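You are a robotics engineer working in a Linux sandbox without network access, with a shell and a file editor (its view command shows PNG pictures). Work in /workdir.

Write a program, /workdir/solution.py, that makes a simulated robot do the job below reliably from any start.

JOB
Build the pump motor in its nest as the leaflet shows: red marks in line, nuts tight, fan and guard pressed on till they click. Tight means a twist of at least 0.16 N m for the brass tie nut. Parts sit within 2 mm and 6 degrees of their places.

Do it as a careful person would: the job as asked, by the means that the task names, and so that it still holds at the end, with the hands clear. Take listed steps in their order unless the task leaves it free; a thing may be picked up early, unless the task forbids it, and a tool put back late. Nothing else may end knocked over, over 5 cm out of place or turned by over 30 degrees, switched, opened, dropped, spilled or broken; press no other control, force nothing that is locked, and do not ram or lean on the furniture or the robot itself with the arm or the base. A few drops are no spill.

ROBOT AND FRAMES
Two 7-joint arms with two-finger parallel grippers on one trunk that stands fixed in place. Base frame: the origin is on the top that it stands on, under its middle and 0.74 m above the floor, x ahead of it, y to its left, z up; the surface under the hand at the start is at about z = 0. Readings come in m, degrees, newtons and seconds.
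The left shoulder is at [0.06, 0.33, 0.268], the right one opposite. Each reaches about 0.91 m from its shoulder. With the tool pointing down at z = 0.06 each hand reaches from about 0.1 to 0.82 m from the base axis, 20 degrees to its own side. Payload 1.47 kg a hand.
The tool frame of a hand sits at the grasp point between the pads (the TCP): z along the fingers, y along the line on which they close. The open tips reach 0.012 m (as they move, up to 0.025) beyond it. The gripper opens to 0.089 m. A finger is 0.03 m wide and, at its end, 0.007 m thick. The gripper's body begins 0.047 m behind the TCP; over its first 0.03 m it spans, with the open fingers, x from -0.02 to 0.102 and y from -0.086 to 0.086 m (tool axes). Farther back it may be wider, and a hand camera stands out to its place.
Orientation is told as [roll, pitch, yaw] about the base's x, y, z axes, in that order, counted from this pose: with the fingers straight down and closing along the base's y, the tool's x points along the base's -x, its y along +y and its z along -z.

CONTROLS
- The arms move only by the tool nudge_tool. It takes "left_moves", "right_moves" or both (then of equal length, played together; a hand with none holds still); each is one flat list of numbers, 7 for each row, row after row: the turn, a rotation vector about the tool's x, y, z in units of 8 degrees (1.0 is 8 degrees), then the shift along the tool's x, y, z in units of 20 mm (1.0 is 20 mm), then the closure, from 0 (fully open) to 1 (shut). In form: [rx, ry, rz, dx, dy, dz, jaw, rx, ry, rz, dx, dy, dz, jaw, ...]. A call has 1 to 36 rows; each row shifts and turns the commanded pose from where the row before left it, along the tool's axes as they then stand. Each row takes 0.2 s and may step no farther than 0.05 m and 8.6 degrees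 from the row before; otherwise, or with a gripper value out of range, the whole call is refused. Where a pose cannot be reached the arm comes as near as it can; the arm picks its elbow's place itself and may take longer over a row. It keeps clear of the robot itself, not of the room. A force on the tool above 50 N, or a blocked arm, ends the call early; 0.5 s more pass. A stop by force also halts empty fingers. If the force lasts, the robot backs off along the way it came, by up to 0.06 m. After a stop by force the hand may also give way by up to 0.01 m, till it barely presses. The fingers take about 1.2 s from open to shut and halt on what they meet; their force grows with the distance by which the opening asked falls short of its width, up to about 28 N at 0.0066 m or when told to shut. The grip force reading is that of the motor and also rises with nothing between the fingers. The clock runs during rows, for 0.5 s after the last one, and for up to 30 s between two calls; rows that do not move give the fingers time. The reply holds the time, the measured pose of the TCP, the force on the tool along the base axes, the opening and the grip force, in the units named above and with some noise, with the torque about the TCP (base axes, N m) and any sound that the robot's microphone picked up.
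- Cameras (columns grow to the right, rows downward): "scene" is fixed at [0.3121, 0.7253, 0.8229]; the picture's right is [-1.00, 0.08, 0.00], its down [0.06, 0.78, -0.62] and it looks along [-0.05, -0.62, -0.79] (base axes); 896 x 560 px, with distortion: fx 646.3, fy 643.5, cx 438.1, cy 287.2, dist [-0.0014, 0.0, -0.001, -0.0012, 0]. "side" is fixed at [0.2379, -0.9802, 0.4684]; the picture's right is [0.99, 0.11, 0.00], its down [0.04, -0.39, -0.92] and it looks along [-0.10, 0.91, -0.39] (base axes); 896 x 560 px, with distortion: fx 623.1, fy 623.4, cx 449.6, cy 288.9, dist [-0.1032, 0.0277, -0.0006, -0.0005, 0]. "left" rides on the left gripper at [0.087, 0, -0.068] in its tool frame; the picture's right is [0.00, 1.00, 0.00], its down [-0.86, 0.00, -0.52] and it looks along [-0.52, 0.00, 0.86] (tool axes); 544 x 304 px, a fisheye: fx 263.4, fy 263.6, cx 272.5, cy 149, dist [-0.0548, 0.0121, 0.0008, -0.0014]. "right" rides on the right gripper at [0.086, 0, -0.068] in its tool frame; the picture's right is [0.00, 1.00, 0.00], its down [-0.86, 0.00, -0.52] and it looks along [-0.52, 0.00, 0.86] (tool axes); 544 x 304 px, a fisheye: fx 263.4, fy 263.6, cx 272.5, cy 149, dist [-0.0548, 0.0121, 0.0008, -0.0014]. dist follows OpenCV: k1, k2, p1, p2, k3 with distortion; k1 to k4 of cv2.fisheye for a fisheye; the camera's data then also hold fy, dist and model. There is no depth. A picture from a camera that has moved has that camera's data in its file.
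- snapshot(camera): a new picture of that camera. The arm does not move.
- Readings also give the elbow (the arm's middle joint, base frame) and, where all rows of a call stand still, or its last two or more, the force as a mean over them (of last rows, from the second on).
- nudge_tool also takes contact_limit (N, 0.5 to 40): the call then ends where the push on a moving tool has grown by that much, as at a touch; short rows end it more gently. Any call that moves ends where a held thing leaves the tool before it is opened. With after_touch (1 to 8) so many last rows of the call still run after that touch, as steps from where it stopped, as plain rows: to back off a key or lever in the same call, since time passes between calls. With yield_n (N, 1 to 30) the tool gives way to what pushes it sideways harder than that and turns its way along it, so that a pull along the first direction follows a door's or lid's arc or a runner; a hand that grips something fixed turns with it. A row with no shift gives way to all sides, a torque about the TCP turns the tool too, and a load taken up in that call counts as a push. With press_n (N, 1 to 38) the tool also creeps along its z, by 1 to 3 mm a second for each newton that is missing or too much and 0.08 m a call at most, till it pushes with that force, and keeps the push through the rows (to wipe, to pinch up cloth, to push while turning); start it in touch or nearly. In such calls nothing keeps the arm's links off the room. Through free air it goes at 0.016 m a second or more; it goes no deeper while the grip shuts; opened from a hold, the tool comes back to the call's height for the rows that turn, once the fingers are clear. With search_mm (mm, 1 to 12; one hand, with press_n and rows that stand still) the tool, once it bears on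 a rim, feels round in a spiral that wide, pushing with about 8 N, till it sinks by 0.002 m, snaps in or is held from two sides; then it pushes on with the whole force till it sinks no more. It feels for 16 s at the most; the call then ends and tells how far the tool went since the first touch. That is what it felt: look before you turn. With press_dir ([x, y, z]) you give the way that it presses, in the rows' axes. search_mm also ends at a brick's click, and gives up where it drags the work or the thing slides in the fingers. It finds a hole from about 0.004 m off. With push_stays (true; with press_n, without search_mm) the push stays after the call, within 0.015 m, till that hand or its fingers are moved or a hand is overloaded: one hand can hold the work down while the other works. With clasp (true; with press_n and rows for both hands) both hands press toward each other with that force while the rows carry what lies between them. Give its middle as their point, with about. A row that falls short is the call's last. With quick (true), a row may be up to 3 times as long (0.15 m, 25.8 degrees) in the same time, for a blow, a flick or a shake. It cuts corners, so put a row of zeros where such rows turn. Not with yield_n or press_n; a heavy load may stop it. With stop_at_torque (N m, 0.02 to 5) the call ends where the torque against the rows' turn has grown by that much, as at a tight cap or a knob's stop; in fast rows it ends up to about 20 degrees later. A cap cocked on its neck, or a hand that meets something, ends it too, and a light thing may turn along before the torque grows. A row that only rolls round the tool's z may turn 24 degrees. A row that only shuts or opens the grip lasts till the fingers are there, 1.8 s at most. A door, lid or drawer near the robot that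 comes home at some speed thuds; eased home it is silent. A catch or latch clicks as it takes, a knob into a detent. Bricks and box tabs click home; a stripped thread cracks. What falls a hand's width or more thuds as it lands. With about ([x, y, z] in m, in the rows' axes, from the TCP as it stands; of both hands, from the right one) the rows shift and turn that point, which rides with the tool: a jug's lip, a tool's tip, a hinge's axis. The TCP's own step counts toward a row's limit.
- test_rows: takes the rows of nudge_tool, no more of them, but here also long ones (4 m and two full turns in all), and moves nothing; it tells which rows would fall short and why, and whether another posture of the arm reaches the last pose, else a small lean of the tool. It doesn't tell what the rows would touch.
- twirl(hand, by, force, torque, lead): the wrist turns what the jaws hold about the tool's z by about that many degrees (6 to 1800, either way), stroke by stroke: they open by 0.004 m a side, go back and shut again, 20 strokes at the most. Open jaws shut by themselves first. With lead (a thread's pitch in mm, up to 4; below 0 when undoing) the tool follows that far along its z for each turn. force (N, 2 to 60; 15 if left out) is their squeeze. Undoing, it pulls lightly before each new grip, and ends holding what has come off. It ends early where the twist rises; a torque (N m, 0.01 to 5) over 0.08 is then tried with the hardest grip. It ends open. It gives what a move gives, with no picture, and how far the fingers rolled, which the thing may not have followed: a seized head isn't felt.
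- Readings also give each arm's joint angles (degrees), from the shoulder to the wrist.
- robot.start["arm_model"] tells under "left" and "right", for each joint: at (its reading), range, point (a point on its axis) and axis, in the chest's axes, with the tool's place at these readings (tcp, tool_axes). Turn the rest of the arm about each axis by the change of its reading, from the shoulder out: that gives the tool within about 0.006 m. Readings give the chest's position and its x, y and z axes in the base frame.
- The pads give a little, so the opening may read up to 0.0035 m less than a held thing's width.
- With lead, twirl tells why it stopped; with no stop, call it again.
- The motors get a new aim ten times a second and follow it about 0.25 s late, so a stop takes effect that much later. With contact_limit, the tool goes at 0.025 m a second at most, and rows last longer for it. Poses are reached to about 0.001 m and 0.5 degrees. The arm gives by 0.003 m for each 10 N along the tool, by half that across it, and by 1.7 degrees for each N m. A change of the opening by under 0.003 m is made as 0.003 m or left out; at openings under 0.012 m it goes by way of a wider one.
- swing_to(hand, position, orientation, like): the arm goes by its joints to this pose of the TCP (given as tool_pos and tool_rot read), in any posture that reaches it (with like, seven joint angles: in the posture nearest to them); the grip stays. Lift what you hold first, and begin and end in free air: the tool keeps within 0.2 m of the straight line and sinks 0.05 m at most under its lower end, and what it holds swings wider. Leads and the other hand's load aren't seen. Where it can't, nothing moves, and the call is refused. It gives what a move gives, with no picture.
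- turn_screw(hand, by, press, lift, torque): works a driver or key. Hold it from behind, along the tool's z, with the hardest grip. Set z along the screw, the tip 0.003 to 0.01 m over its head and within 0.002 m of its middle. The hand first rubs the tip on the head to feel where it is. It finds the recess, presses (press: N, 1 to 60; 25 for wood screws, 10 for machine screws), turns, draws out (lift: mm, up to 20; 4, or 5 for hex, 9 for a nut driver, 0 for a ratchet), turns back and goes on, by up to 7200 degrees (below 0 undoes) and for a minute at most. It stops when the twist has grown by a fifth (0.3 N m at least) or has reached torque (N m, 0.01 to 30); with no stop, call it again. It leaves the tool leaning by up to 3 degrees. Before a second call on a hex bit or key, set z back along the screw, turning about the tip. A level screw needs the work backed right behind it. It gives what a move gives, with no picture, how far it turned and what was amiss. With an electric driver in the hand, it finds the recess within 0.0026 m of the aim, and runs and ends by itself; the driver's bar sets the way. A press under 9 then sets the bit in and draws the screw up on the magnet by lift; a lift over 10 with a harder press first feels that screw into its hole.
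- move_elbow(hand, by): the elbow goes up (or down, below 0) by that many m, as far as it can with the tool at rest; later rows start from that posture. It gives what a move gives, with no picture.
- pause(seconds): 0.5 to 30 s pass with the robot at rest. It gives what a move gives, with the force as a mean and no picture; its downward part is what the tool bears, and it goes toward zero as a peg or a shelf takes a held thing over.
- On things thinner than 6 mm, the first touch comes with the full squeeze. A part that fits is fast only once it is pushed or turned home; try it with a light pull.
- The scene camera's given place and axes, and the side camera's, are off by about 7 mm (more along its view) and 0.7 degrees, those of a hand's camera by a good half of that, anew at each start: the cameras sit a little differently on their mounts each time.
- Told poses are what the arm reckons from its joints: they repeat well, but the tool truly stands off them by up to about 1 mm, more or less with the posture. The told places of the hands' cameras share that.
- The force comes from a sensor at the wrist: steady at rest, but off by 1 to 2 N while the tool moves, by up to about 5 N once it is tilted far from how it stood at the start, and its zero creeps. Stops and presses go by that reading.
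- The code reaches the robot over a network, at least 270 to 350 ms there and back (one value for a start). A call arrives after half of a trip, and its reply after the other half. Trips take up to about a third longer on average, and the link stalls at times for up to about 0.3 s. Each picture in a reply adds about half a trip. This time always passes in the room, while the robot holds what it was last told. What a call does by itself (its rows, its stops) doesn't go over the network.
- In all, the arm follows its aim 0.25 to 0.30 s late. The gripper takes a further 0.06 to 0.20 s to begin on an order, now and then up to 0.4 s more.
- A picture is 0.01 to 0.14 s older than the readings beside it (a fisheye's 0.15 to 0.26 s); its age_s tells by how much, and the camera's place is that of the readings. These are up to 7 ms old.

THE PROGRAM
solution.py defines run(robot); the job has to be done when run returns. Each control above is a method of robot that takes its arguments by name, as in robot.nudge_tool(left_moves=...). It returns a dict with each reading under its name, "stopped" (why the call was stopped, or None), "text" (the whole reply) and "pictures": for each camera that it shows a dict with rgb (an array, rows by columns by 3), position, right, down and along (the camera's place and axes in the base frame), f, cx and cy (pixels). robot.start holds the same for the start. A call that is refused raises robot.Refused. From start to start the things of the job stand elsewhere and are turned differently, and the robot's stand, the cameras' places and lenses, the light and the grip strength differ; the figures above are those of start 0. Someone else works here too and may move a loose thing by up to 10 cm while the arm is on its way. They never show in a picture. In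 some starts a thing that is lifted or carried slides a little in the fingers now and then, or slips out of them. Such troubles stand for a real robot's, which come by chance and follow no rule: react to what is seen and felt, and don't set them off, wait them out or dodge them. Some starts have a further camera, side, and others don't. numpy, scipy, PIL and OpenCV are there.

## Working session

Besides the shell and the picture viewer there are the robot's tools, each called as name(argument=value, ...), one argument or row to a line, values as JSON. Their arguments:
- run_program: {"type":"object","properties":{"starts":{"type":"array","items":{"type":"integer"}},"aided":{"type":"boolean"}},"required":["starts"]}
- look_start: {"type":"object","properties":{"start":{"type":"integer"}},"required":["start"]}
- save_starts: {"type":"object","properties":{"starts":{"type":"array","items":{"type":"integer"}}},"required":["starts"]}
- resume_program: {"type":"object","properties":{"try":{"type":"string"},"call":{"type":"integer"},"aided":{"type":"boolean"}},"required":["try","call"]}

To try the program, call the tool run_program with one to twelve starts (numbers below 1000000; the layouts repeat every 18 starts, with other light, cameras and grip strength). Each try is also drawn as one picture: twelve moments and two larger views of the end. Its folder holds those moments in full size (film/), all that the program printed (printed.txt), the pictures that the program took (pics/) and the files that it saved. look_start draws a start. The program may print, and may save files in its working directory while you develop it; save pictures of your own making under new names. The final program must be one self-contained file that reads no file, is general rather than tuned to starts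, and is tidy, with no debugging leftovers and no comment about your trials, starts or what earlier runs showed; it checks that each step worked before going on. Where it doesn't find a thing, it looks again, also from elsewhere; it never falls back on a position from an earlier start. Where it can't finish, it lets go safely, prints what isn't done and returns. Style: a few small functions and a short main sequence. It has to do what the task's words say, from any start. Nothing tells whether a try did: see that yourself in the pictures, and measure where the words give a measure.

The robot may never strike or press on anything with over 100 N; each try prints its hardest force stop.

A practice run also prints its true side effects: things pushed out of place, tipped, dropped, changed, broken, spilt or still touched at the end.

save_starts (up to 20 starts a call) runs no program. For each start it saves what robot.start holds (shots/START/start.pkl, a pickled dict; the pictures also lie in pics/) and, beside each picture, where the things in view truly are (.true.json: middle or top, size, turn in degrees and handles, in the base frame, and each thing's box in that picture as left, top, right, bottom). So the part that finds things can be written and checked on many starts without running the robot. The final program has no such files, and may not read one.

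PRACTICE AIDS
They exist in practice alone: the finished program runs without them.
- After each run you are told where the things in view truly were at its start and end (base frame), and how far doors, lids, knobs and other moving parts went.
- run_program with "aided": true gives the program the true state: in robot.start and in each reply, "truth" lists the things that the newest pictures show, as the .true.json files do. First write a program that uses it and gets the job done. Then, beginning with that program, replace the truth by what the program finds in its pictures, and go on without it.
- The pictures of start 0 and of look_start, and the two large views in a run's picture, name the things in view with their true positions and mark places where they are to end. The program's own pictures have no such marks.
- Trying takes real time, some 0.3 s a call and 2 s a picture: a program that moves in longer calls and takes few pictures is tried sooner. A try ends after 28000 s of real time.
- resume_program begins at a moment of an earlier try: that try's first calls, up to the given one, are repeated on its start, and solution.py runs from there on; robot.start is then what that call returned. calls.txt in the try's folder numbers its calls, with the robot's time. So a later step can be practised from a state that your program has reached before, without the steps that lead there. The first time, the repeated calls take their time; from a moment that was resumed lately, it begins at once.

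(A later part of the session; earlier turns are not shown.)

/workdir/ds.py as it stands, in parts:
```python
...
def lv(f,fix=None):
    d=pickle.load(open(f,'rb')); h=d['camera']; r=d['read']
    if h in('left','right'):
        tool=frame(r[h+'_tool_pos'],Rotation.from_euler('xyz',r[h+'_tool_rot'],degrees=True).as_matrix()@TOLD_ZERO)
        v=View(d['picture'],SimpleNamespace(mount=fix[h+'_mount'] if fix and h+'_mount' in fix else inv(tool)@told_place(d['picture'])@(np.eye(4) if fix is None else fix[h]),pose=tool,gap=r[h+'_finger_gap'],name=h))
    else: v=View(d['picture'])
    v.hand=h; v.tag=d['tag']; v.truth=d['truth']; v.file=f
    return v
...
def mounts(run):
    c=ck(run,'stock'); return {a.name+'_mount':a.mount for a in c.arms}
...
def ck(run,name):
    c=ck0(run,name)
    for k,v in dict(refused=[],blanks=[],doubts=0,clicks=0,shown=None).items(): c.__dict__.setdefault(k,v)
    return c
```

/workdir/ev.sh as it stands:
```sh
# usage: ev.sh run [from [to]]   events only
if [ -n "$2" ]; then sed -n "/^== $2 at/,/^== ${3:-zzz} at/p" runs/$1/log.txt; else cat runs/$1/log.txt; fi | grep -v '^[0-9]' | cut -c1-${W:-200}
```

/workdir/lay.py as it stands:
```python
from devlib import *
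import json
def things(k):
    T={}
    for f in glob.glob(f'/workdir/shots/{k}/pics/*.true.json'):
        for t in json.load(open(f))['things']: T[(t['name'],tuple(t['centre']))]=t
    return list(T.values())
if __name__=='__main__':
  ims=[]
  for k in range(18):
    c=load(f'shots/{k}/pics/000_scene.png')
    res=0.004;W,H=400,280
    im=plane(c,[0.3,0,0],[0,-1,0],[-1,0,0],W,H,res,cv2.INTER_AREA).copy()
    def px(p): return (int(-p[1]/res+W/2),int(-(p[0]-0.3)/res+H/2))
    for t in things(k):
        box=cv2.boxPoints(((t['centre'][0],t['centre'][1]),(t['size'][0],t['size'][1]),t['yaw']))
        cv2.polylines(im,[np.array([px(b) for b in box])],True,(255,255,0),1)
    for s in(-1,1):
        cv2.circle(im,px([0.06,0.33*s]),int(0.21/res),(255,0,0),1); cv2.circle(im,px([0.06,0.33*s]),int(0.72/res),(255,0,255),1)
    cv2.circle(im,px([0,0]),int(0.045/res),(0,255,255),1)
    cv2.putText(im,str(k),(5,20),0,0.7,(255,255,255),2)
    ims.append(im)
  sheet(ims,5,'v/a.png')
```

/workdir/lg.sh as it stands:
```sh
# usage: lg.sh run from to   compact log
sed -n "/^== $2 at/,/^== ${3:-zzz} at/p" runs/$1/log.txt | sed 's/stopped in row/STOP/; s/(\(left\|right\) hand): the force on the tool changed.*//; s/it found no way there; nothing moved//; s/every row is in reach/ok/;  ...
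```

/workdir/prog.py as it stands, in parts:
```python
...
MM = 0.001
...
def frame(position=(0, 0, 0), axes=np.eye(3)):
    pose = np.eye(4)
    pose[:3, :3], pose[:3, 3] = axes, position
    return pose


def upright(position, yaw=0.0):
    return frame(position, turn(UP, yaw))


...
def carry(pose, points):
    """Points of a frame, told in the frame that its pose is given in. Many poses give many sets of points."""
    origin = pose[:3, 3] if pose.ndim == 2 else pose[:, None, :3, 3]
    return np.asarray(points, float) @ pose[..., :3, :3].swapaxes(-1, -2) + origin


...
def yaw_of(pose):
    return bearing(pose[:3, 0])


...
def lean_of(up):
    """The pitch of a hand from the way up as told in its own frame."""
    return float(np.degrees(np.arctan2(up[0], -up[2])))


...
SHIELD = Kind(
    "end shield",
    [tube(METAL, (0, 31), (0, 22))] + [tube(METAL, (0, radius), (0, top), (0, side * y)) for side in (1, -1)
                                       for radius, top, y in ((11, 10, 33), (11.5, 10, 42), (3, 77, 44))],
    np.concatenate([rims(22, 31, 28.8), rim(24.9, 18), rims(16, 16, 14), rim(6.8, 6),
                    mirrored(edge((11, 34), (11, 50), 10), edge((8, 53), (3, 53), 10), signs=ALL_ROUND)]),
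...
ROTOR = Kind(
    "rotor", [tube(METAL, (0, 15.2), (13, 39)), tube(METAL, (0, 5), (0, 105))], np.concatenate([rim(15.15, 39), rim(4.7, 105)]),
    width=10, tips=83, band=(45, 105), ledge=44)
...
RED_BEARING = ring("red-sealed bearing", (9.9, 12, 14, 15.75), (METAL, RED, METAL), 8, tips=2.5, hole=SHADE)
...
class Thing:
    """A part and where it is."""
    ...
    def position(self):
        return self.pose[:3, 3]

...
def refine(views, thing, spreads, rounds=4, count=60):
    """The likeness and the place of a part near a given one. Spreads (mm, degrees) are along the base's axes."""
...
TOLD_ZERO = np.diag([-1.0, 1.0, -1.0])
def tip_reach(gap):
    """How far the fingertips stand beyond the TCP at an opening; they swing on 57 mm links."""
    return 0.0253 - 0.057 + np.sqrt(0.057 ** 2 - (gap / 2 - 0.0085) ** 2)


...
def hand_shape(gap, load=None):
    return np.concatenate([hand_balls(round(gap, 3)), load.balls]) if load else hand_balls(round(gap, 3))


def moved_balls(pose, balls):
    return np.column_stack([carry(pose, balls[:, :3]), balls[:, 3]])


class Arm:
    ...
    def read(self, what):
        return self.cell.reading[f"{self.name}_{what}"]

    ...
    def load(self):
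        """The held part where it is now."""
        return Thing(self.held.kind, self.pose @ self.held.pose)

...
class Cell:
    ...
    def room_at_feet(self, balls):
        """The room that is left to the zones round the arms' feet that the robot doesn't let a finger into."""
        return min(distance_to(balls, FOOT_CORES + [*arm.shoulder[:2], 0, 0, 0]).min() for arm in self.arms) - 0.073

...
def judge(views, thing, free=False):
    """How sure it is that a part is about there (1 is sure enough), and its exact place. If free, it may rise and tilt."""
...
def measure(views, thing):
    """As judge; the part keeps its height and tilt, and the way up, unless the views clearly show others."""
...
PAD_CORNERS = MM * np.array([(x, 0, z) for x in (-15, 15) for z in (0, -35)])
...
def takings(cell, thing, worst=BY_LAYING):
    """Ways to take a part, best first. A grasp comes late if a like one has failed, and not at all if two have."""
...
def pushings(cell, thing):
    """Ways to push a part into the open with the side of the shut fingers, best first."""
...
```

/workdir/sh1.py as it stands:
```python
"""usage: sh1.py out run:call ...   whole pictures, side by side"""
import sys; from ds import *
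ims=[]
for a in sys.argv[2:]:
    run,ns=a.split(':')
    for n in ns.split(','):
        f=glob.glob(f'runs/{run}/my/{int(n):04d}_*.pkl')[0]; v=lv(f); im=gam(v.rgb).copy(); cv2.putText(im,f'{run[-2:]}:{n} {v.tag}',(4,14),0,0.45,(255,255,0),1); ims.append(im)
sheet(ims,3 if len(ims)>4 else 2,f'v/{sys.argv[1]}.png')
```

View /workdir/v/a.png

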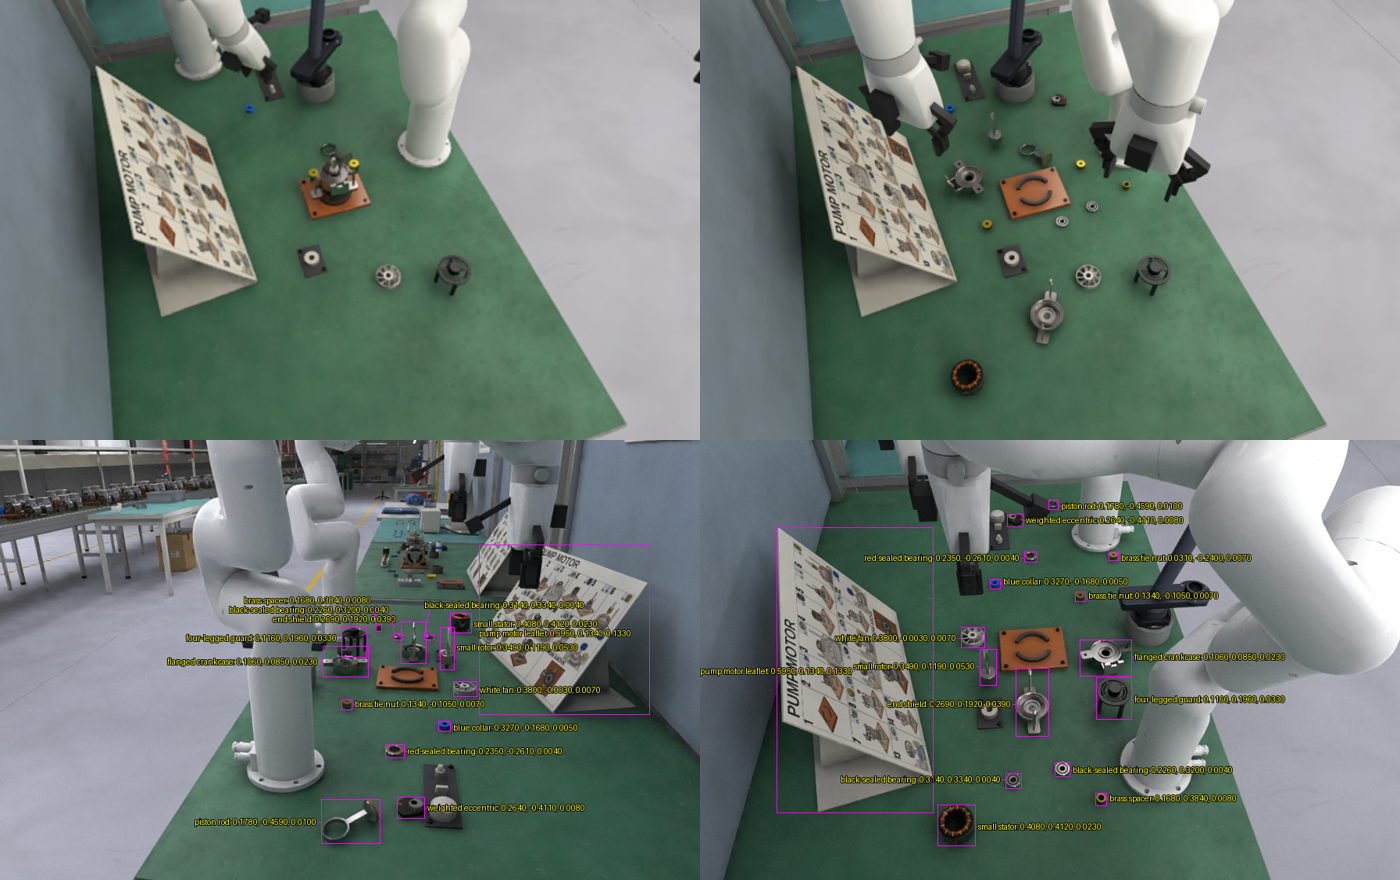

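```bash
cd /workdir; cat st1.py | head -30; python st1.py 024 027 | cut -c1-220; cat src/p3z*
```

```text
import re,glob,collections,numpy as np,sys
T=collections.defaultdict(list);F=collections.defaultdict(list)
for f in sorted(sum([glob.glob(f'runs/{p}*/log.txt') for p in sys.argv[1:]],[])):
    for l in open(f):
        if l.startswith('== s0'): break
        m=re.match(r'INSPECT (\w+) \[.*?\] ([\d.-]+) .*ERR ([\d.-]+),([\d.-]+)',l)
        if m: (T if np.hypot(float(m[3]),float(m[4]))<8 else F)[m[1]].append(float(m[2]))
for k in T: print(k,'T',np.sort(T[k])[:7],'med',np.median(T[k]),'F',np.sort(F[k])[::-1][:8])
rotor T [1.13 1.16 1.42 1.48 1.5  1.53 1.56] med 1.61 F [1.16 1.1  1.01 0.93 0.92 0.88 0.87 0.87]
shiel T [0.98 1.08 1.08 1.09 1.1  1.1  1.12] med 1.275 F [1.   0.93 0.88 0.81 0.53 0.51 0.48 0.45]
guard T [1.12 1.13 1.22 1.22 1.24 1.26 1.27] med 1.31 F []
stato T [1.1  1.11 1.12 1.12 1.12 1.14 1.15] med 1.19 F []
crank T [1.28 1.33 1.36 1.38 1.39 1.42 1.44] med 1.47 F [0.94 0.93 0.89 0.82 0.82 0.81 0.81 0.81]
rod T [1.27 1.29 1.33 1.33 1.37 1.4  1.4 ] med 1.475 F [0.44 0.27]
eccen T [1.15 1.39 1.56 1.57 1.63 1.64 1.65] med 1.6949999999999998 F []
space T [1.3  1.38 1.43 1.45 1.46 1.51 1.54] med 1.6 F [0.79 0.74 0.7 ]
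nut T [1.64 1.69 1.73 1.74 1.74 1.74 1.75] med 1.815 F []
fan T [1.34 1.47 1.5  1.51 1.51 1.56 1.58] med 1.625 F []
colla T [1.65 1.66 1.7  1.7  1.72 1.75 1.75] med 1.79 F []
black T [1.6  1.6  1.61 1.62 1.64 1.65 1.68] med 1.81 F [0.33]
red T [1.18 1.22 1.22 1.24 1.25 1.25 1.26] med 1.31 F []

# ---------------------------------------------------------------- recognising parts

def aspect(kind, pose, eye):
    """How a part looks to a hand camera at a place: points in its own frame, and the tone to be expected at each."""
    centre, size = kind.height / 2 * UP, np.hypot(kind.radius, kind.height / 2) + 5 * MM
    eye, step = carry(inv(pose), eye), np.clip(size / 32, 0.5 * MM, 1.2 * MM)
    distance = norm(eye - centre)
    axes = Rotation.align_vectors(eye - centre, UP)[0].as_matrix()
    rays = centre + grid([0, 0, 0], size, step) @ axes.T - eye
    rays /= norm(rays, axis=-1, keepdims=True)
    depth, colours, sure = np.full(rays.shape[:2], np.inf), np.full(rays.shape[:2], BENCH), np.ones(rays.shape[:2], bool)
    for *sizes, colour in kind.tubes:
        reached, normals = meet_tube(eye, rays, *np.array(sizes) * MM)
        mirrors_bench = (rays - 2 * normals * np.sum(rays * normals, -1, keepdims=True)) @ pose[2, :3] < 0.1
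        nearer = reached < depth
        depth[nearer], colours[nearer] = reached[nearer], colour
        sure[nearer] = ~(mirrors_bench[nearer] & (colour in (METAL, BRASS)))
    missed = np.isinf(depth)
    colours[missed & ndimage.binary_fill_holes(~missed)] = kind.hole
    away, nearest = ndimage.distance_transform_edt(missed, return_indices=True)
    tones = tone(cv2.GaussianBlur(PALETTE[colours], (0, 0), distance / 260 / step))
    chosen = np.random.default_rng(0).permutation(np.flatnonzero(sure & ((away * step < 5 * MM) | (colours != BENCH))))[:400]
    points = eye + rays * depth[tuple(nearest)][..., None]
    return points.reshape(-1, 3)[chosen], tones.reshape(-1, 3)[chosen], (colours >= SHADE).ravel()[chosen]


def meet_tube(eye, rays, x, y, inner, outer, bottom, top):
    """How far rays go till they meet an upright tube (infinite if they miss it), and its normals there."""
    start, flat = eye[:2] - (x, y), rays[..., :2]
    a, b = np.sum(flat ** 2, -1) + 1e-12, flat @ start

    def crossings(radius):
        with np.errstate(invalid="ignore"):
            root = np.sqrt(b ** 2 - a * (start @ start - radius ** 2))
        return (-b - root) / a, (-b + root) / a

    (enter, leave), (bore, wall) = crossings(outer), crossings(inner)
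    near, far = np.sort((np.array([bottom, top])[:, None, None] - eye[2]) / (rays[..., 2] + 1e-12), 0)
    reached = np.maximum(enter, near)
    reached = np.where((reached > bore) & (reached < wall), wall, reached)
    radial = start + flat * reached[..., None]
    normals = np.where((reached == near)[..., None], UP, np.dstack([radial / (norm(radial, axis=-1, keepdims=True) + 1e-12), 0 * a]))
    return np.where(reached <= np.minimum(leave, far), reached, np.inf), normals


def likeness(view, poses, points, tones, ground):
    """How well a view agrees with a part's aspect at each of many poses: 1 if fully, 0 if only by chance."""
    pixels = view.pixels(carry(poses, points))
    seen, plain, clear = (sample(image, pixels) for image in (view.usable, view.tones, view.cleared))

    def discord(roll):
        misses = np.where(np.roll(ground, roll)[:, None], clear, plain) - np.roll(tones, roll, 0)
        return np.sum(seen * (1 - np.exp(-np.einsum("pnc,pnc->pn", misses, misses))), 1) + 1e-6

    return (1 - 2 * discord(0) / (discord(1) + discord(2))) * np.minimum(1, 1.3 * seen.mean(1))


def refine(views, thing, spreads, rounds=4, count=60):
    """The likeness and the place of a part near a given one. Spreads (mm, degrees) are along the base's axes."""
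    aspects = [aspect(thing.kind, thing.pose, view.eye) for view in views]
    dice, middle, spreads = np.random.default_rng(0), np.zeros(6), np.array(spreads, float)
    pivot, idle = frame(thing.centre), thing.pose[:3, 2] * (thing.kind.period == 0)
    for _ in range(rounds):
        values = middle + np.vstack([np.zeros(6), dice.normal(0, spreads, (count, 6))])
        values[:, 3:] -= np.outer(values[:, 3:] @ idle, idle)
        poses = pivot @ motions(values) @ inv(pivot) @ thing.pose
        scores = np.mean([likeness(view, poses, *each) for view, each in zip(views, aspects)], 0)
        best = values[np.argsort(-scores)[:count // 8]]
        middle, spreads = best.mean(0), 0.3 * spreads + 0.8 * best.std(0)
    return scores.max(), Thing(thing.kind, poses[scores.argmax()])


def correlate(shown, points, tones, half):
    """How well tones at level points (in cells) go with a map of tones, at each shift."""
    shown, pattern = shown - tones.mean(0), np.zeros((2 * half + 1, 2 * half + 1, 4), np.float32)
    tones = tones - tones.mean(0)
    np.add.at(pattern, tuple(np.round(points + half).astype(int).T[:2]), np.c_[tones, np.ones(len(tones))])
    spread = cv2.matchTemplate(np.sum(shown ** 2, -1), pattern[..., 3], cv2.TM_CCORR) + np.sum(tones ** 2)
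    return 2 * cv2.matchTemplate(shown, pattern[..., :3], cv2.TM_CCORR) / spread


def candidates(view, kind, rest, middle, reach):
    """The likeliest places, within reach of a spot, of a part that rests in a given way."""
    points, tones, _ = aspect(kind, rest, 2 * view.eye[2] * UP)
    points, step = carry(rest, points), view.eye[2] / 170
    half = int(norm(points[:, :2], axis=1).max() / step) + 2
    spots = grid([*middle[:2], np.median(points[:, 2])], reach + half * step, step)
    pixels, spots = view.pixels(spots), spots[half:-half, half:-half]
    turns, found = range(0, 360 if 15 < tilt_of(rest) < 165 else kind.period, 12) or [0], []
    for image, expected in ((view.tones, tones), (view.cleared, cleared(tones))):
        shown = sample(image * view.usable[..., None], pixels)
        scores = [correlate(shown, points @ turn(UP, -degrees) / step, expected, half) for degrees in turns]
        best, scores = np.argmax(scores, 0), np.max(scores, 0) * (norm((spots - middle)[..., :2], axis=-1) < reach)
        for _ in range(2):
            peak = np.unravel_index(scores.argmax(), scores.shape)
            found.append((scores[peak], Thing(kind, upright(spots[peak] * [1, 1, 0], turns[best[peak]]) @ rest)))
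            scores[norm(spots - spots[peak], axis=-1) < 0.018] = 0
    return [each for each in found if each[0] > 0.3]


def best_views(views, thing, count):
    """The views that show a part best."""
    def worth(view):
        seen = sample(view.usable, view.pixels(thing.balls[:, :3])).mean()
        return (seen > 0.5) * seen ** 2 * (view.eye[2] / norm(view.eye - thing.position)) ** 4 / view.eye[2]

    return [view for view in sorted(views, key=worth, reverse=True)[:count] if worth(view) > 0]


def recognise(views, kind, rests, searches):
    """Places of a kind of part with their likeness, best first. A search is a view, a spot and a reach."""
    found = []
    for rest in rests:
        proposed = [each for view, *where in searches for each in candidates(view, kind, rest, *where)]
        tried = []
        for _, thing in sorted(proposed, key=lambda each: -each[0]):
            showing = best_views(views, thing, 3)
            new = all(np.sum(np.abs(thing.pose - each.pose)[:2] * [0.02, 0, 0.02, 1]) > 0.012 for each in tried)
            if showing and new and len(tried) < min(2 + len(searches), 8):
                tried.append(thing)
                found.append(refine(showing, thing, (2, 2, 0, 0, 0, 6), 3, 40))
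    return sorted(found, key=lambda each: -each[0])
```

```bash
cd /workdir; cat > t10.py <<'E'
import re,glob,sys
from ds import *
import prog
kind={'rotor':ROTOR,'shiel':SHIELD}[sys.argv[1]]
for run in sorted(r.split('/')[1] for p in sys.argv[2:] for r in glob.glob(f'runs/{p}*')):
    snaps=[]; M=None
    for l in open(f'runs/{run}/log.txt'):
        if l.startswith('== s0'): break
        m=re.match(r'(\d+) snap \w+ insp',l)
        if m: snaps.append(int(m[1]))
        m=re.match(r'INSPECT (\w+) \[.*?\] ([\d.-]+) \w+ \[(.*?)\] y(\S+) t(\S+) ERR ([\d.-]+),([\d.-]+)',l)
        if l.startswith('INSPECT'):
            if m and m[1]==sys.argv[1] and float(m[2])>0.7 and (len(snaps)>1 or float(m[2])<1.3):
                M=M or mounts(run)
                V=[lv(glob.glob(f'runs/{run}/my/{n:04d}_*.pkl')[0],M) for n in snaps]
                t=Thing(kind,upright(np.array(m[3].split(),float)*MM*[1,1,0],float(m[4])))
                one=judge(V[:1],t); a=refine(V[:1],one[1],(0.3,0.3,0,0,0,1),1)[0]
                three=measure(V,t)
                print(run,'TRUE ' if np.hypot(float(m[6]),float(m[7]))<8 else 'false',len(V),m[2],m[3],'one %.2f alike %.2f all %.2f'%(one[0],a,three[0]),'z %.1f t %.0f'%(three[1].position[2]*1e3,three[1].aslant))
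            snaps=[]
E
python t10.py rotor 024 027
```

```text
024_start128 TRUE  1 1.13 448.3 209.1 0.0 one 1.13 alike 0.71 all 1.13 z 0.1 t 0
024_start131 false 3 1.10 454.1 243.4 -21.3 one 0.85 alike 0.67 all 0.61 z 0.0 t 0
027_start146 TRUE  1 1.16 448.9 210.5 0.1 one 1.19 alike 0.66 all 1.39 z 7.8 t 6
027_start149 false 3 0.93 453.0 241.8 -0.0 one 0.95 alike 0.64 all 0.52 z 0.0 t 0
027_start149 false 3 0.79 223.8 329.9 -0.0 one 0.81 alike 0.46 all 0.34 z -0.0 t 0
027_start149 false 3 0.87 284.2 415.5 0.0 one 0.85 alike 0.68 all 0.57 z 0.1 t 0
027_start149 false 1 1.01 -8.2 -161.7 0.0 one 0.93 alike 0.52 all 1.10 z 4.7 t 3
027_start151 false 3 0.88 350.6 -8.7 -0.0 one 0.95 alike 0.68 all 0.53 z -0.0 t 0
027_start151 false 3 0.87 335.1 -15.8 -0.0 one 0.86 alike 0.67 all 0.45 z -0.1 t 0
027_start151 false 1 1.16 477.6 266.7 -0.0 one 1.16 alike 0.83 all 1.14 z -0.0 t 0
027_start153 false 3 0.92 367.0 74.0 -0.0 one 1.01 alike 0.43 all 0.38 z -0.0 t 0
```

```bash
cd /workdir; python t10.py shiel 024 027 | cut -c1-120
```

```text
024_start126 TRUE  1 1.27 268.5 192.5 -0.1 one 1.22 alike 0.56 all 1.23 z -0.1 t 0
024_start129 TRUE  1 1.13 367.9 326.7 -0.1 one 1.05 alike 0.49 all 1.06 z -0.1 t 0
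024_start136 TRUE  1 1.10 433.6 -188.6 -0.1 one 1.09 alike 0.49 all 1.07 z -0.1 t 0
024_start138 TRUE  1 1.28 159.6 -42.6 0.1 one 1.25 alike 0.58 all 1.29 z 0.1 t 0
024_start140 TRUE  3 0.98 1.7 450.0 -0.0 one 1.04 alike 0.44 all 0.86 z 1.0 t 0
024_start140 false 3 0.81 77.0 -115.3 0.4 one 0.80 alike 0.45 all 0.80 z 0.1 t 0
024_start141 TRUE  1 1.08 189.4 -115.2 -0.2 one 1.11 alike 0.47 all 1.06 z -0.2 t 0
024_start142 TRUE  1 1.12 170.0 74.3 -0.1 one 1.12 alike 0.47 all 1.09 z -0.1 t 0
027_start144 TRUE  1 1.14 268.6 192.0 0.0 one 1.14 alike 0.50 all 1.13 z 0.0 t 0
027_start145 TRUE  1 1.10 136.5 -109.0 -0.1 one 1.08 alike 0.44 all 1.09 z -0.1 t 0
027_start148 false 1 1.00 41.8 -121.4 -0.1 one 0.92 alike 0.61 all 1.22 z 8.5 t 5
027_start150 TRUE  1 1.27 385.9 -185.3 -0.1 one 1.21 alike 0.55 all 1.24 z -0.1 t 0
027_start151 false 3 0.88 425.8 -286.3 16.0 one 0.90 alike 0.51 all 0.98 z 10.3 t 10
027_start151 false 4 0.93 418.7 -289.0 7.0 one 0.93 alike 0.52 all 0.79 z 0.7 t 0
027_start157 TRUE  1 1.09 531.3 361.1 0.1 one 1.08 alike 0.46 all 1.04 z 0.1 t 0
027_start158 TRUE  1 1.08 1.1 449.8 -0.2 one 1.08 alike 0.43 all 1.08 z -0.2 t 0
```

```bash
cd /workdir; W=150 sh ev.sh 024_start139 s10 s11 | head -30; echo; W=150 sh ev.sh 027_start157 s10 | head -40; cat t8.py
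```

```text
== s10 at call 608 cpu 68
- swing_to REFUSED it found no way there; nothing moved {'position': [-0.216, -0.125, 0.124], 'like': [128.198, 53.14, 0.0, 56.612, -14.507, 107.621, 
- swing_to REFUSED it found no way there; nothing moved {'position': [-0.169, -0.097, 0.143], 'like': [138.833, 44.322, -25.0, 72.643, 4.216, 104.382,
- swing_to REFUSED it found no way there; nothing moved {'position': [-0.217, -0.1, 0.143], 'like': [129.602, 46.588, 0.0, 64.814, -13.503, 106.339, 1
OVER red left rank 1 lean -35 heading -165 crowd 0.0
CONFIRM 1.18 red [-96.6 -22.6 -0.0] y0 t0 ERR -1.6,-0.6,-0.0
CONFIRM 1.18 red [-96.6 -22.6 0.0] y-0 t0 ERR -1.6,-0.6,0.0
PRINT Trying again: the red-sealed bearing slipped out of the fingers.
INSPECT red [-0.146 -0.037] 1.39 red [-106.9 -36.4 -0.0] y0 t0 ERR 0.1,-0.4,-0.0
LOCATED red [-106.9 -36.4 -0.0] y0 t0 ERR 0.1,-0.4,-0.0
- swing_to REFUSED it found no way there; nothing moved {'position': [-0.212, -0.118, 0.182], 'like': [128.51, 48.977, 0.0, 54.586, -14.899, 113.686, 
OVER red left rank 1 lean -40 heading -165 crowd 0.0
CONFIRM 1.27 red [-109.1 -36.5 0.0] y-0 t0 ERR -2.1,-0.5,0.0
CONFIRM 1.19 red [-108.8 -36.7 -0.2] y0 t0 ERR -1.8,-0.7,-0.2
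PRINT Trying again: the red-sealed bearing slipped out of the fingers.
INSPECT red [-0.137 -0.044] 1.31 red [-123.6 -39.8 -0.2] y-0 t0 ERR 0.4,0.2,-0.2
LOCATED red [-123.6 -39.8 -0.2] y-0 t0 ERR 0.4,0.2,-0.2
OVER red left rank 1 lean -30 heading -165 crowd 0.0
CONFIRM 1.32 red [-124.8 -39.6 -0.1] y-0 t0 ERR -0.8,0.4,-0.1
CONFIRM 1.22 red [-124.9 -40.1 0.1] y0 t0 ERR -0.9,-0.1,0.1
PRINT Trying again: the fingers didn't close on the red-sealed bearing.
INSPECT red [-0.125 -0.04 ] 0.00 
INSPECT red [ 0.056 -0.095] 1.39 red [27.3 -127.9 14.0] y-137 t78 ERR 2132.3,1049.1,759.0 truetilt 90 c[-2.105, -1.177, -0.724]
LOCATED red [27.3 -127.9 14.0] y-137 t78 ERR 2132.3,1049.1,759.0 truetilt 90 c[-2.105, -1.177, -0.724]
OVER red right rank 1 lean -22 heading 43 crowd 0.48
CONFIRM 0.92 red [24.4 -129.9 15.7] y-136 t103 ERR 2129.4,1047.1,760.7 truetilt 90 c[-2.105, -1.177, -0.724]
CONFIRM 0.59 red [28.6 -125.7 15.8] y-136 t104 ERR 2133.6,1051.3,760.8 truetilt 90 c[-2.105, -1.177, -0.724]
PRINT Trying again: the red-sealed bearing is not where it was.
INSPECT red [ 0.027 -0.127] 0.88 red [21.4 -133.0 15.8] y48 t90 ERR 2126.4,1044.0,760.8 truetilt 90 c[-2.105, -1.177, -0.724]
INSPECT red [ 0.057 -0.092] 0.93 red [55.5 -97.5 15.8] y60 t90 ERR 2160.5,1079.5,760.8 truetilt 90 c[-2.105, -1.177, -0.724]
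INSPECT red [-0.18  -0.315] 0.32 red [-138.7 -357.0 15.8] y-132 t90 ERR 1966.3,820.0,760.8 truetilt 90 c[-2.105, -1.177, -0.724]
INSPECT red [-0.075 -0.421] 0.73 red [-29.5 -310.5 15.8] y-24 t90 ERR 2075.5,866.5,760.8 truetilt 90 c[-2.105, -1.177, -0.724]
INSPECT red [-0.028 -0.313] 0.20 red [-4.8 -401.4 15.8] y48 t90 ERR 2100.2,775.6,760.8 truetilt 90 c[-2.105, -1.177, -0.724]
LOCATED red [55.5 -97.5 15.8] y60 t90 ERR 2160.5,1079.5,760.8 truetilt 90 c[-2.105, -1.177, -0.724]
OVER red left rank 1 lean -5 heading -113 crowd 0.57
CONFIRM 0.65 red [60.1 -93.5 15.8] y60 t90 ERR 2165.1,1083.5,760.8 truetilt 90 c[-2.105, -1.177, -0.724]
CONFIRM 0.56 red [57.5 -85.4 15.8] y59 t90 ERR 2162.5,1091.6,760.8 truetilt 90 c[-2.105, -1.177, -0.724]
PRINT Trying again: the fingers didn't close on the red-sealed bearing.
INSPECT red [ 0.056 -0.089] 1.21 red [10.4 -149.9 17.7] y-162 t67 ERR 2115.4,1027.1,762.7 truetilt 90 c[-2.105, -1.177, -0.724]
LOCATED red [10.4 -149.9 17.7] y-162 t67 ERR 2115.4,1027.1,762.7 truetilt 90 c[-2.105, -1.177, -0.724]
from ds import *
import prog,time
cell=ck('024_start140','end')
r=pickle.load(open(sorted(glob.glob('runs/024_start140/my/0*.pkl'))[-1],'rb'))['read']
cell.reading=r
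t=[t for t in cell.things+cell.lost if t.kind is BEARING and t.position[0]<0.1][0]
if t not in cell.things: cell.things.append(t)
t0=time.time()
for w in itertools.islice(pushings(cell,t),20):
    s=w.poses[-1]; b=moved_balls(s,hand_shape(0))
    print(w.arm.name,s[:3,3].round(3),w.goal[:3,3].round(3),s[:3,2].round(2),round(yaw_of(s)),round(cell.room_at_feet(b)*1e3,1),round((b[:,2]-b[:,3]).min()*1e3,1),w.poses[1][:3,3].round(3),w.gate[:3,3].round(3))
print(time.time()-t0)sed: can't read runs/024_start139/log.txt: No such file or directory
```

```bash
cd /workdir; sh lg.sh 027_start157 s10 | grep -v -E 'swing|test|snap' | head -42 | cut -c1-130; cat > t8.py <<'E'
from ds import *
import prog,time,sys
run,name=sys.argv[1:3]
cell=ck(run,name)
cell.reading=pickle.load(open(sorted(glob.glob(f'runs/{run}/my/0*.pkl'))[-1],'rb'))['read']
t=[t for t in cell.things if t.kind is RED_BEARING][0]
print(t.position)
t0=time.time()
for w in itertools.islice(pushings(cell,t),6):
    s=w.poses[-1]; b=moved_balls(s,hand_shape(0))
    print(w.arm.name,s[:3,3].round(3),w.goal[:3,3].round(3),s[:3,2].round(2),round(yaw_of(s)),round(cell.room_at_feet(b)*1e3,1),round((b[:,2]-b[:,3]).min()*1e3,1),w.poses[1][:3,3].round(3),w.gate[:3,3].round(3))
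print(time.time()-t0)
for k in itertools.islice(takings(cell,t),12):
    g=k.way.goal; c=carry(g,PAD_CORNERS+[0,0,tip_reach(0.0315)])
    print(k.way.arm.name,k.rank,round(lean_of(g[2,:3])),round(yaw_of(g)),((c[:,:]-t.position)*1e3).round(1)[[0,2]].tolist())
E
python t8.py 027_start157 s10
```

```text
== s10 at call 608 cpu 68
OVER red left rank 1 lean -35 heading -165 crowd 0.0
620 1395.3 nudge l  p[-149.0 -38.4 148.9] r[0.2 -34.9 14.9] F[-0.04 -0.38 -0.43] g48.0
CONFIRM 1.18 red [-96.6 -22.6 -0.0] y0 t0 ERR -1.6,-0.6,-0.0
622 1398.8 nudge l contact=10 p[-148.2 -37.7 108.0] r[-0.4 -35.0 15.3] F[-0.1 -0.3 -0.3] g48.0
623 1399.9 nudge l  p[-148.3 -37.7 108.3] r[-0.4 -35.0 15.3] F[-0.17 -0.39 -0.26] g48.0
CONFIRM 1.18 red [-96.6 -22.6 0.0] y-0 t0 ERR -1.6,-0.6,0.0
625 1405.1 nudge l contact=5 p[-105.3 -24.9 39.2] r[0.3 -35.0 14.9] F[-0.1 -0.3 -0.1] g48.0
626 1406.8 nudge l contact=5 p[-101.3 -23.9 31.8] r[-0.4 -35.0 15.3] F[0.1 -0.3 -0.3] g48.0
627 1408.7 nudge l  p[-101.4 -23.8 31.9] r[-0.4 -35.0 15.2] F[-0.09 -0.32 -0.28] g30.7
628 1411.1 nudge l  p[-150.7 -36.9 107.7] r[-0.3 -35.0 15.2] F[0.0 -0.2 -0.7] g30.7
629 1412.5 nudge l  p[-150.7 -38.3 149.0] r[-0.4 -34.9 15.2] F[0.3 -0.1 -0.4] g0.0  heard: thud | STOP 3 (left hand): the held thi
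630 1414.7 nudge l  p[-150.6 -38.2 148.5] r[-0.4 -35.0 15.2] F[-0.03 -0.32 -0.58] g0.0
631 1416.4 nudge l  p[-150.6 -38.2 148.5] r[-0.4 -35.0 15.2] F[-0.04 -0.34 -0.58] g36.8
PRINT Trying again: the red-sealed bearing slipped out of the fingers.
635 1423.8 nudge l  p[-174.9 13.6 113.7] r[-0.1 20.1 120.0] F[-0.05 -0.52 -0.31] g36.8
INSPECT red [-0.146 -0.037] 1.39 red [-106.9 -36.4 -0.0] y0 t0 ERR 0.1,-0.4,-0.0
LOCATED red [-106.9 -36.4 -0.0] y0 t0 ERR 0.1,-0.4,-0.0
637 1426.5 nudge l  p[-174.9 13.6 113.6] r[-0.1 20.1 120.0] F[-0.11 -0.53 -0.32] g48.0
OVER red left rank 1 lean -40 heading -165 crowd 0.0
643 1434.5 nudge l  p[-144.0 -47.0 124.3] r[0.1 -40.2 14.9] F[-0.06 -0.25 -0.36] g48.0
CONFIRM 1.27 red [-109.1 -36.5 0.0] y-0 t0 ERR -2.1,-0.5,0.0
645 1438.4 nudge l contact=10 p[-143.9 -45.9 72.6] r[0.0 -39.8 15.0] F[-0.1 -0.4 -0.4] g48.0 q[141 30 -13 106 -16 78 -28]
646 1439.6 nudge l  p[-144.0 -45.8 72.7] r[0.0 -39.8 15.0] F[-0.1 -0.38 -0.37] g48.0 q[141 30 -13 106 -16 78 -28]
CONFIRM 1.19 red [-108.8 -36.7 -0.2] y0 t0 ERR -1.8,-0.7,-0.2
648 1443.1 nudge l contact=5 p[-120.0 -40.4 39.0] r[0.1 -39.8 15.0] F[-0.2 -0.4 -0.3] g48.0 q[144 32 -18 111 -15 71 -29]
649 1445.1 nudge l contact=5 p[-115.3 -38.7 30.3] r[0.1 -40.2 15.0] F[-0.4 -0.4 -0.5] g48.0 q[145 33 -19 112 -14 70 -30]
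650 1447.0 nudge l  p[-117.3 -39.1 32.1] r[0.1 -40.1 14.9] F[-1.05 0.49 2.85] g29.1 q[145 33 -19 112 -14 70 -30]
651 1448.7 nudge l  p[-145.4 -46.0 71.2] r[0.1 -40.1 14.9] F[-0.3 -0.4 -0.1] g0.0 q[146 32 -18 106 -14 78 -30] STOP 4 (left hand):
652 1450.9 nudge l  p[-145.3 -46.0 70.9] r[0.1 -40.2 14.9] F[-0.09 -0.33 -0.39] g0.0 q[146 32 -18 105 -14 78 -30]
653 1452.7 nudge l  p[-145.3 -46.0 70.9] r[0.1 -40.2 14.9] F[-0.09 -0.35 -0.36] g36.8 q[146 32 -18 105 -14 78 -30]
PRINT Trying again: the red-sealed bearing slipped out of the fingers.
654 1454.5 nudge l  p[-145.6 -47.2 124.9] r[0.1 -40.1 14.9] F[0.0 -0.4 -0.6] g36.8 q[146 26 -17 104 -16 85 -31]
658 1462.2 nudge l  p[-166.5 7.4 113.5] r[0.0 20.1 119.9] F[-0.04 -0.43 -0.16] g36.8
INSPECT red [-0.137 -0.044] 1.31 red [-123.6 -39.8 -0.2] y-0 t0 ERR 0.4,0.2,-0.2
LOCATED red [-123.6 -39.8 -0.2] y-0 t0 ERR 0.4,0.2,-0.2
660 1464.5 nudge l  p[-166.5 7.5 113.4] r[0.0 20.1 119.9] F[-0.04 -0.43 -0.14] g48.0
OVER red left rank 1 lean -30 heading -165 crowd 0.0
665 1472.6 nudge l  p[-149.5 -46.5 124.9] r[-0.1 -30.0 15.1] F[-0.16 -0.26 -0.17] g48.0
CONFIRM 1.32 red [-124.8 -39.6 -0.1] y-0 t0 ERR -0.8,0.4,-0.1
667 1476.3 nudge l contact=10 p[-148.8 -46.8 79.0] r[-0.1 -30.0 15.1] F[0.0 -0.3 -0.2] g48.0
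668 1477.5 nudge l  p[-148.9 -46.7 79.3] r[-0.1 -30.0 15.1] F[-0.11 -0.29 -0.2] g48.0
[-0.0952 -0.0235  0.    ]
right [-0.072 -0.055  0.023] [-0.137 -0.018  0.023] [ 0.41  0.72 -0.56] 150 115.8 2.8 [-0.093 -0.091  0.054] [-0.093 -0.091  0.117]
right [-0.072 -0.055  0.023] [-0.137 -0.018  0.023] [ 0.41  0.72 -0.56] -30 90.4 2.8 [-0.093 -0.091  0.054] [-0.093 -0.091  0.117]
right [-0.078 -0.059  0.023] [-0.136 -0.011  0.023] [ 0.53  0.64 -0.56] 140 128.6 2.8 [-0.105 -0.091  0.054] [-0.105 -0.091  0.117]
right [-0.078 -0.059  0.023] [-0.136 -0.011  0.023] [ 0.53  0.64 -0.56] -40 91.8 2.8 [-0.105 -0.091  0.054] [-0.105 -0.091  0.117]
right [-0.085 -0.061  0.023] [-0.133 -0.004  0.023] [ 0.64  0.53 -0.56] 130 145.0 2.8 [-0.116 -0.088  0.054] [-0.116 -0.088  0.117]
right [-0.085 -0.061  0.023] [-0.133 -0.004  0.023] [ 0.64  0.53 -0.56] -50 101.2 2.8 [-0.116 -0.088  0.054] [-0.116 -0.088  0.117]
5.653211832046509
left 1 -40 -150 [[18.5, 10.7, 21.1], [-1.4, -0.8, 1.8]]
left 1 40 45 [[-1.2, -1.2, 1.8], [15.1, 15.1, 21.1]]
left 1 40 30 [[-1.4, -0.8, 1.8], [18.5, 10.7, 21.1]]
left 1 -35 -165 [[21.9, 5.9, 19.2], [-1.8, -0.5, 2.0]]
left 1 -40 -165 [[20.6, 5.5, 21.1], [-1.6, -0.4, 1.8]]
right 1 35 60 [[-0.9, -1.6, 2.0], [11.3, 19.7, 19.2]]
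left 1 45 30 [[-1.2, -0.7, 1.7], [17.1, 9.9, 22.9]]
left 1 45 15 [[-1.4, -0.4, 1.7], [19.1, 5.1, 22.9]]
right 1 40 60 [[-0.8, -1.4, 1.8], [10.7, 18.5, 21.1]]
left 1 40 15 [[-1.6, -0.4, 1.8], [20.6, 5.5, 21.1]]
right 1 40 45 [[-1.2, -1.2, 1.8], [15.1, 15.1, 21.1]]
right 1 35 45 [[-1.3, -1.3, 2.0], [16.0, 16.0, 19.2]]
```

```bash
cd /workdir; cat > st2.py <<'E'
import re,glob,sys
for f in sorted(sum([glob.glob(f'runs/{p}*/log.txt') for p in sys.argv[1:]],[])):
    L=open(f).read().split('\n'); k=int(f.split('start')[1].split('/')[0])
    for i,l in enumerate(L):
        m=re.match(r'OVER (\w+) (\w+) rank ([12]) lean (\S+)',l)
        if not m: continue
        out='';err='';g=''
        for n in L[i+1:]:
            if n.startswith('CONFIRM'): err=n.split('ERR')[-1][:30]+' '+re.search(r' t\d+',n)[0]
            if n.startswith('PRINT'): out=n[20:]; break
            if n.startswith(('OVER','==')): break
        if 'truetilt 90 c[-2' in err or abs(float(err.split(',')[0] or 0))>20: continue
        print(k,'L%d'%(k%18),*m.groups(),err,out[-30:])
E
python st2.py 024 027 2>&1| head -90
```

```text
126 L0 black left 1 -10  -0.2,0.1,0.1  t0 e on the black-sealed bearing.
126 L0 black left 1 -10  -0.1,0.6,0.1  t0 
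126 L0 space left 1 -20  -0.3,-0.9,-0.0  t0 
126 L0 crank right 1 5  -1.4,-0.5,0.6 y0.5  t0 
126 L0 nut right 1 -20  0.2,-0.2,-0.2  t0 't close on the brass tie nut.
126 L0 nut left 1 -30  0.1,-0.4,0.1  t0 
126 L0 guard left 1 -10  0.1,-0.5,0.4 y-1.5  t0 
127 L1 rotor right 1 -15  -1.0,0.1,-0.1  t0 
128 L2 black left 1 -20  0.1,0.4,0.2  t0 
129 L3 nut left 1 -20  -0.7,-0.2,-0.0  t0 
129 L3 eccen right 1 -20  0.0,0.6,-0.3 y0.1  t0 
129 L3 red left 1 -10  -0.0,-0.1,0.5  t0 
129 L3 rod left 1 10  -1.1,0.7,-0.1 y0.9 truetilt 1  t10 
131 L5 red left 1 -10  -0.4,-0.0,-0.1  t0 
132 L6 crank left 1 -5  0.9,0.3,0.3 y0.0  t0 
136 L10 black left 1 20  0.6,-0.2,0.1  t0 
136 L10 space right 1 -15  -0.9,-0.9,0.1  t0 
136 L10 fan right 1 -20  1.0,-0.9,-0.3  t0 
137 L11 shiel left 1 -5  -0.7,-0.2,-0.1 y1.4  t0 
137 L11 space left 1 -20  -0.1,0.5,0.0  t0 
137 L11 nut left 2 -15  -1.2,0.6,14.2 truetilt 180 c[  t180 ut slipped out of the fingers.
137 L11 nut left 1 -20  0.3,0.6,0.1  t0 
137 L11 eccen right 1 2  -1.5,-0.1,3.0 y0.0 truetilt 7  t8 
137 L11 guard left 1 -10  -0.5,-0.0,0.1 y0.6  t0 
138 L12 stato left 1 -15  -0.0,0.4,-0.5  t0 
138 L12 crank right 1 -5  1.2,-0.5,0.1 y-0.3  t0 
140 L14 shiel left 1 -10  -0.4,-0.2,0.2 y1.4  t0 
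141 L15 eccen right 1 -20  -0.2,0.3,-0.2 y-0.1  t0 
141 L15 black right 1 -10  0.6,-0.1,-0.2  t0 e on the black-sealed bearing.
141 L15 nut right 1 -15  0.0,-0.0,0.3  t0 't close on the brass tie nut.
141 L15 nut right 1 -20  0.2,-0.3,0.2  t0 
141 L15 colla right 1 -10  0.0,-0.8,-0.1  t0 
141 L15 guard left 1 -15  -0.5,-0.8,0.2 y-2.2  t0 ers didn't close on the guard.
141 L15 guard left 1 -20  -0.3,-0.3,-0.0 y-2.4  t0 
142 L16 eccen right 1 -1  -1.8,3.3,19.6 y-1.6 truetilt   t39 
142 L16 stato right 1 10  0.1,0.5,-0.1  t0 rs didn't close on the stator.
142 L16 stato right 1 -10  -12.7,87.6,-0.1  t0 he stator is not where it was.
142 L16 rotor right 1 10  0.2,-0.1,-0.0  t0 
142 L16 space left 1 25  -0.8,-0.1,0.1  t0 
142 L16 fan right 1 -10  1.1,1.5,-0.2  t0 
142 L16 guard right 1 -15  -1.1,-0.1,0.2 y0.9  t0 
144 L0 black left 1 -10  0.1,0.0,0.7  t0 ound the black-sealed bearing.
144 L0 black left 1 -10  0.1,0.0,1.4  t0 
144 L0 space left 1 -20  -0.3,-0.9,-0.0  t0 
144 L0 nut right 1 -20  -0.1,-0.1,0.5  t0 t get round the brass tie nut.
144 L0 nut left 1 -30  0.9,-0.1,0.4  t0 
144 L0 guard left 1 -10  -0.1,-0.6,0.5 y-0.3  t0 
145 L1 rotor right 1 -15  1.4,0.6,0.1  t0 
146 L2 black left 1 -20  0.7,0.7,-0.4  t0 ound the black-sealed bearing.
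146 L2 black right 1 -20  -0.5,1.6,-0.0  t0 
146 L2 stato left 1 0  0.7,0.9,-0.7  t0 
149 L5 red left 1 -10  0.8,-0.5,-0.1  t0 
149 L5 nut right 1 -20  -0.0,-0.3,0.2  t0 
150 L6 crank left 1 -5  1.0,0.0,0.5 y-0.3  t0 
150 L6 eccen right 1 -10  0.2,0.0,-0.2 y-0.6  t0 
150 L6 red left 1 20  0.7,-0.2,-0.1  t0 
150 L6 colla left 1 -10  -0.6,0.1,-0.2  t0 
152 L8 shiel right 1 -5  0.4,-1.6,0.3 y0.3  t0 
152 L8 nut right 1 -15  -0.2,0.3,0.3  t0 
153 L9 black left 1 -10  -0.3,-2.4,-0.0  t0 
157 L13 nut right 1 -20  -0.2,-0.7,0.4  t0 
157 L13 space left 1 -20  0.7,0.8,-0.0  t0 
157 L13 red left 1 -35  -1.6,-0.6,0.0  t0 ng slipped out of the fingers.
157 L13 red left 1 -40  -1.8,-0.7,-0.2  t0 ng slipped out of the fingers.
157 L13 red left 1 -30  -0.9,-0.1,0.1  t0 ose on the red-sealed bearing.
158 L14 shiel left 1 -10  -1.1,0.8,0.1 y0.2  t0 
158 L14 black left 1 -25  0.7,-0.9,0.0  t0 
158 L14 stato left 1 -10  0.0,1.1,-0.3  t0 
161 L17 shiel right 1 -10  1.1,0.6,0.5 y-0.4  t0 
161 L17 black right 1 20  -0.1,-0.4,0.0  t0 e on the black-sealed bearing.
161 L17 black left 1 -20  0.2,0.2,-0.3  t0 
161 L17 crank left 1 -5  -0.8,0.3,0.2 y-0.1  t0 
161 L17 nut right 1 -10  -0.2,0.2,-0.1  t0 
```

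```bash
cd /workdir; grep -E '^(67[0-4]) ' runs/027_start157/log.txt | cut -c1-200; python - <<'E'
from ds import *
for p,r,c in (([-101.3,-23.9,31.8],[-0.4,-35,15.3],[-95,-22,0]),([-115.3,-38.7,30.3],[0.1,-40.2,15],[-107,-36,0])):
    T=frame(np.array(p)*MM,Rotation.from_euler('xyz',r,degrees=True).as_matrix()@TOLD_ZERO)
    print((carry(T,PAD_CORNERS+[0,0,tip_reach(0.0315)])*1e3-c).round(1))
E
python sh1.py a 027_start157:647,669
```

```text
670 1481.0 nudge l contact=5 p[-131.4 -41.5 39.6] r[0.5 -29.9 14.8] F[0.0 -0.4 -0.2] g48.0  
671 1482.9 nudge l contact=5 p[-126.1 -41.1 31.7] r[-0.1 -30.0 15.1] F[0.0 -0.1 -0.2] g48.0  
672 1484.6 nudge l  p[-126.3 -41.5 31.9] r[-0.1 -29.9 15.1] F[-0.46 0.49 1.71] g0.0  stopped in row 2 (left hand): the held thing left the tool; the commanded pose is now the measured one
673 1490.5 nudge l  p[-126.1 -41.3 31.7] r[-0.1 -30.0 15.1] F[-0.05 -0.2 -0.34] g49.6  
674 1492.3 nudge l  p[-151.1 -47.0 78.7] r[-0.1 -30.0 15.1] F[0.3 -0.2 -0.6] g49.6  
[[ 19.3   4.9  20.1]
 [ -0.1  -0.1  48.7]
 [ -4.4  -1.6   2.9]
 [-23.8  -6.6  31.5]]
[[ 18.2   4.5  21. ]
 [ -3.6  -1.4  47.7]
 [ -3.9  -1.5   1.6]
 [-25.7  -7.4  28.4]]
```

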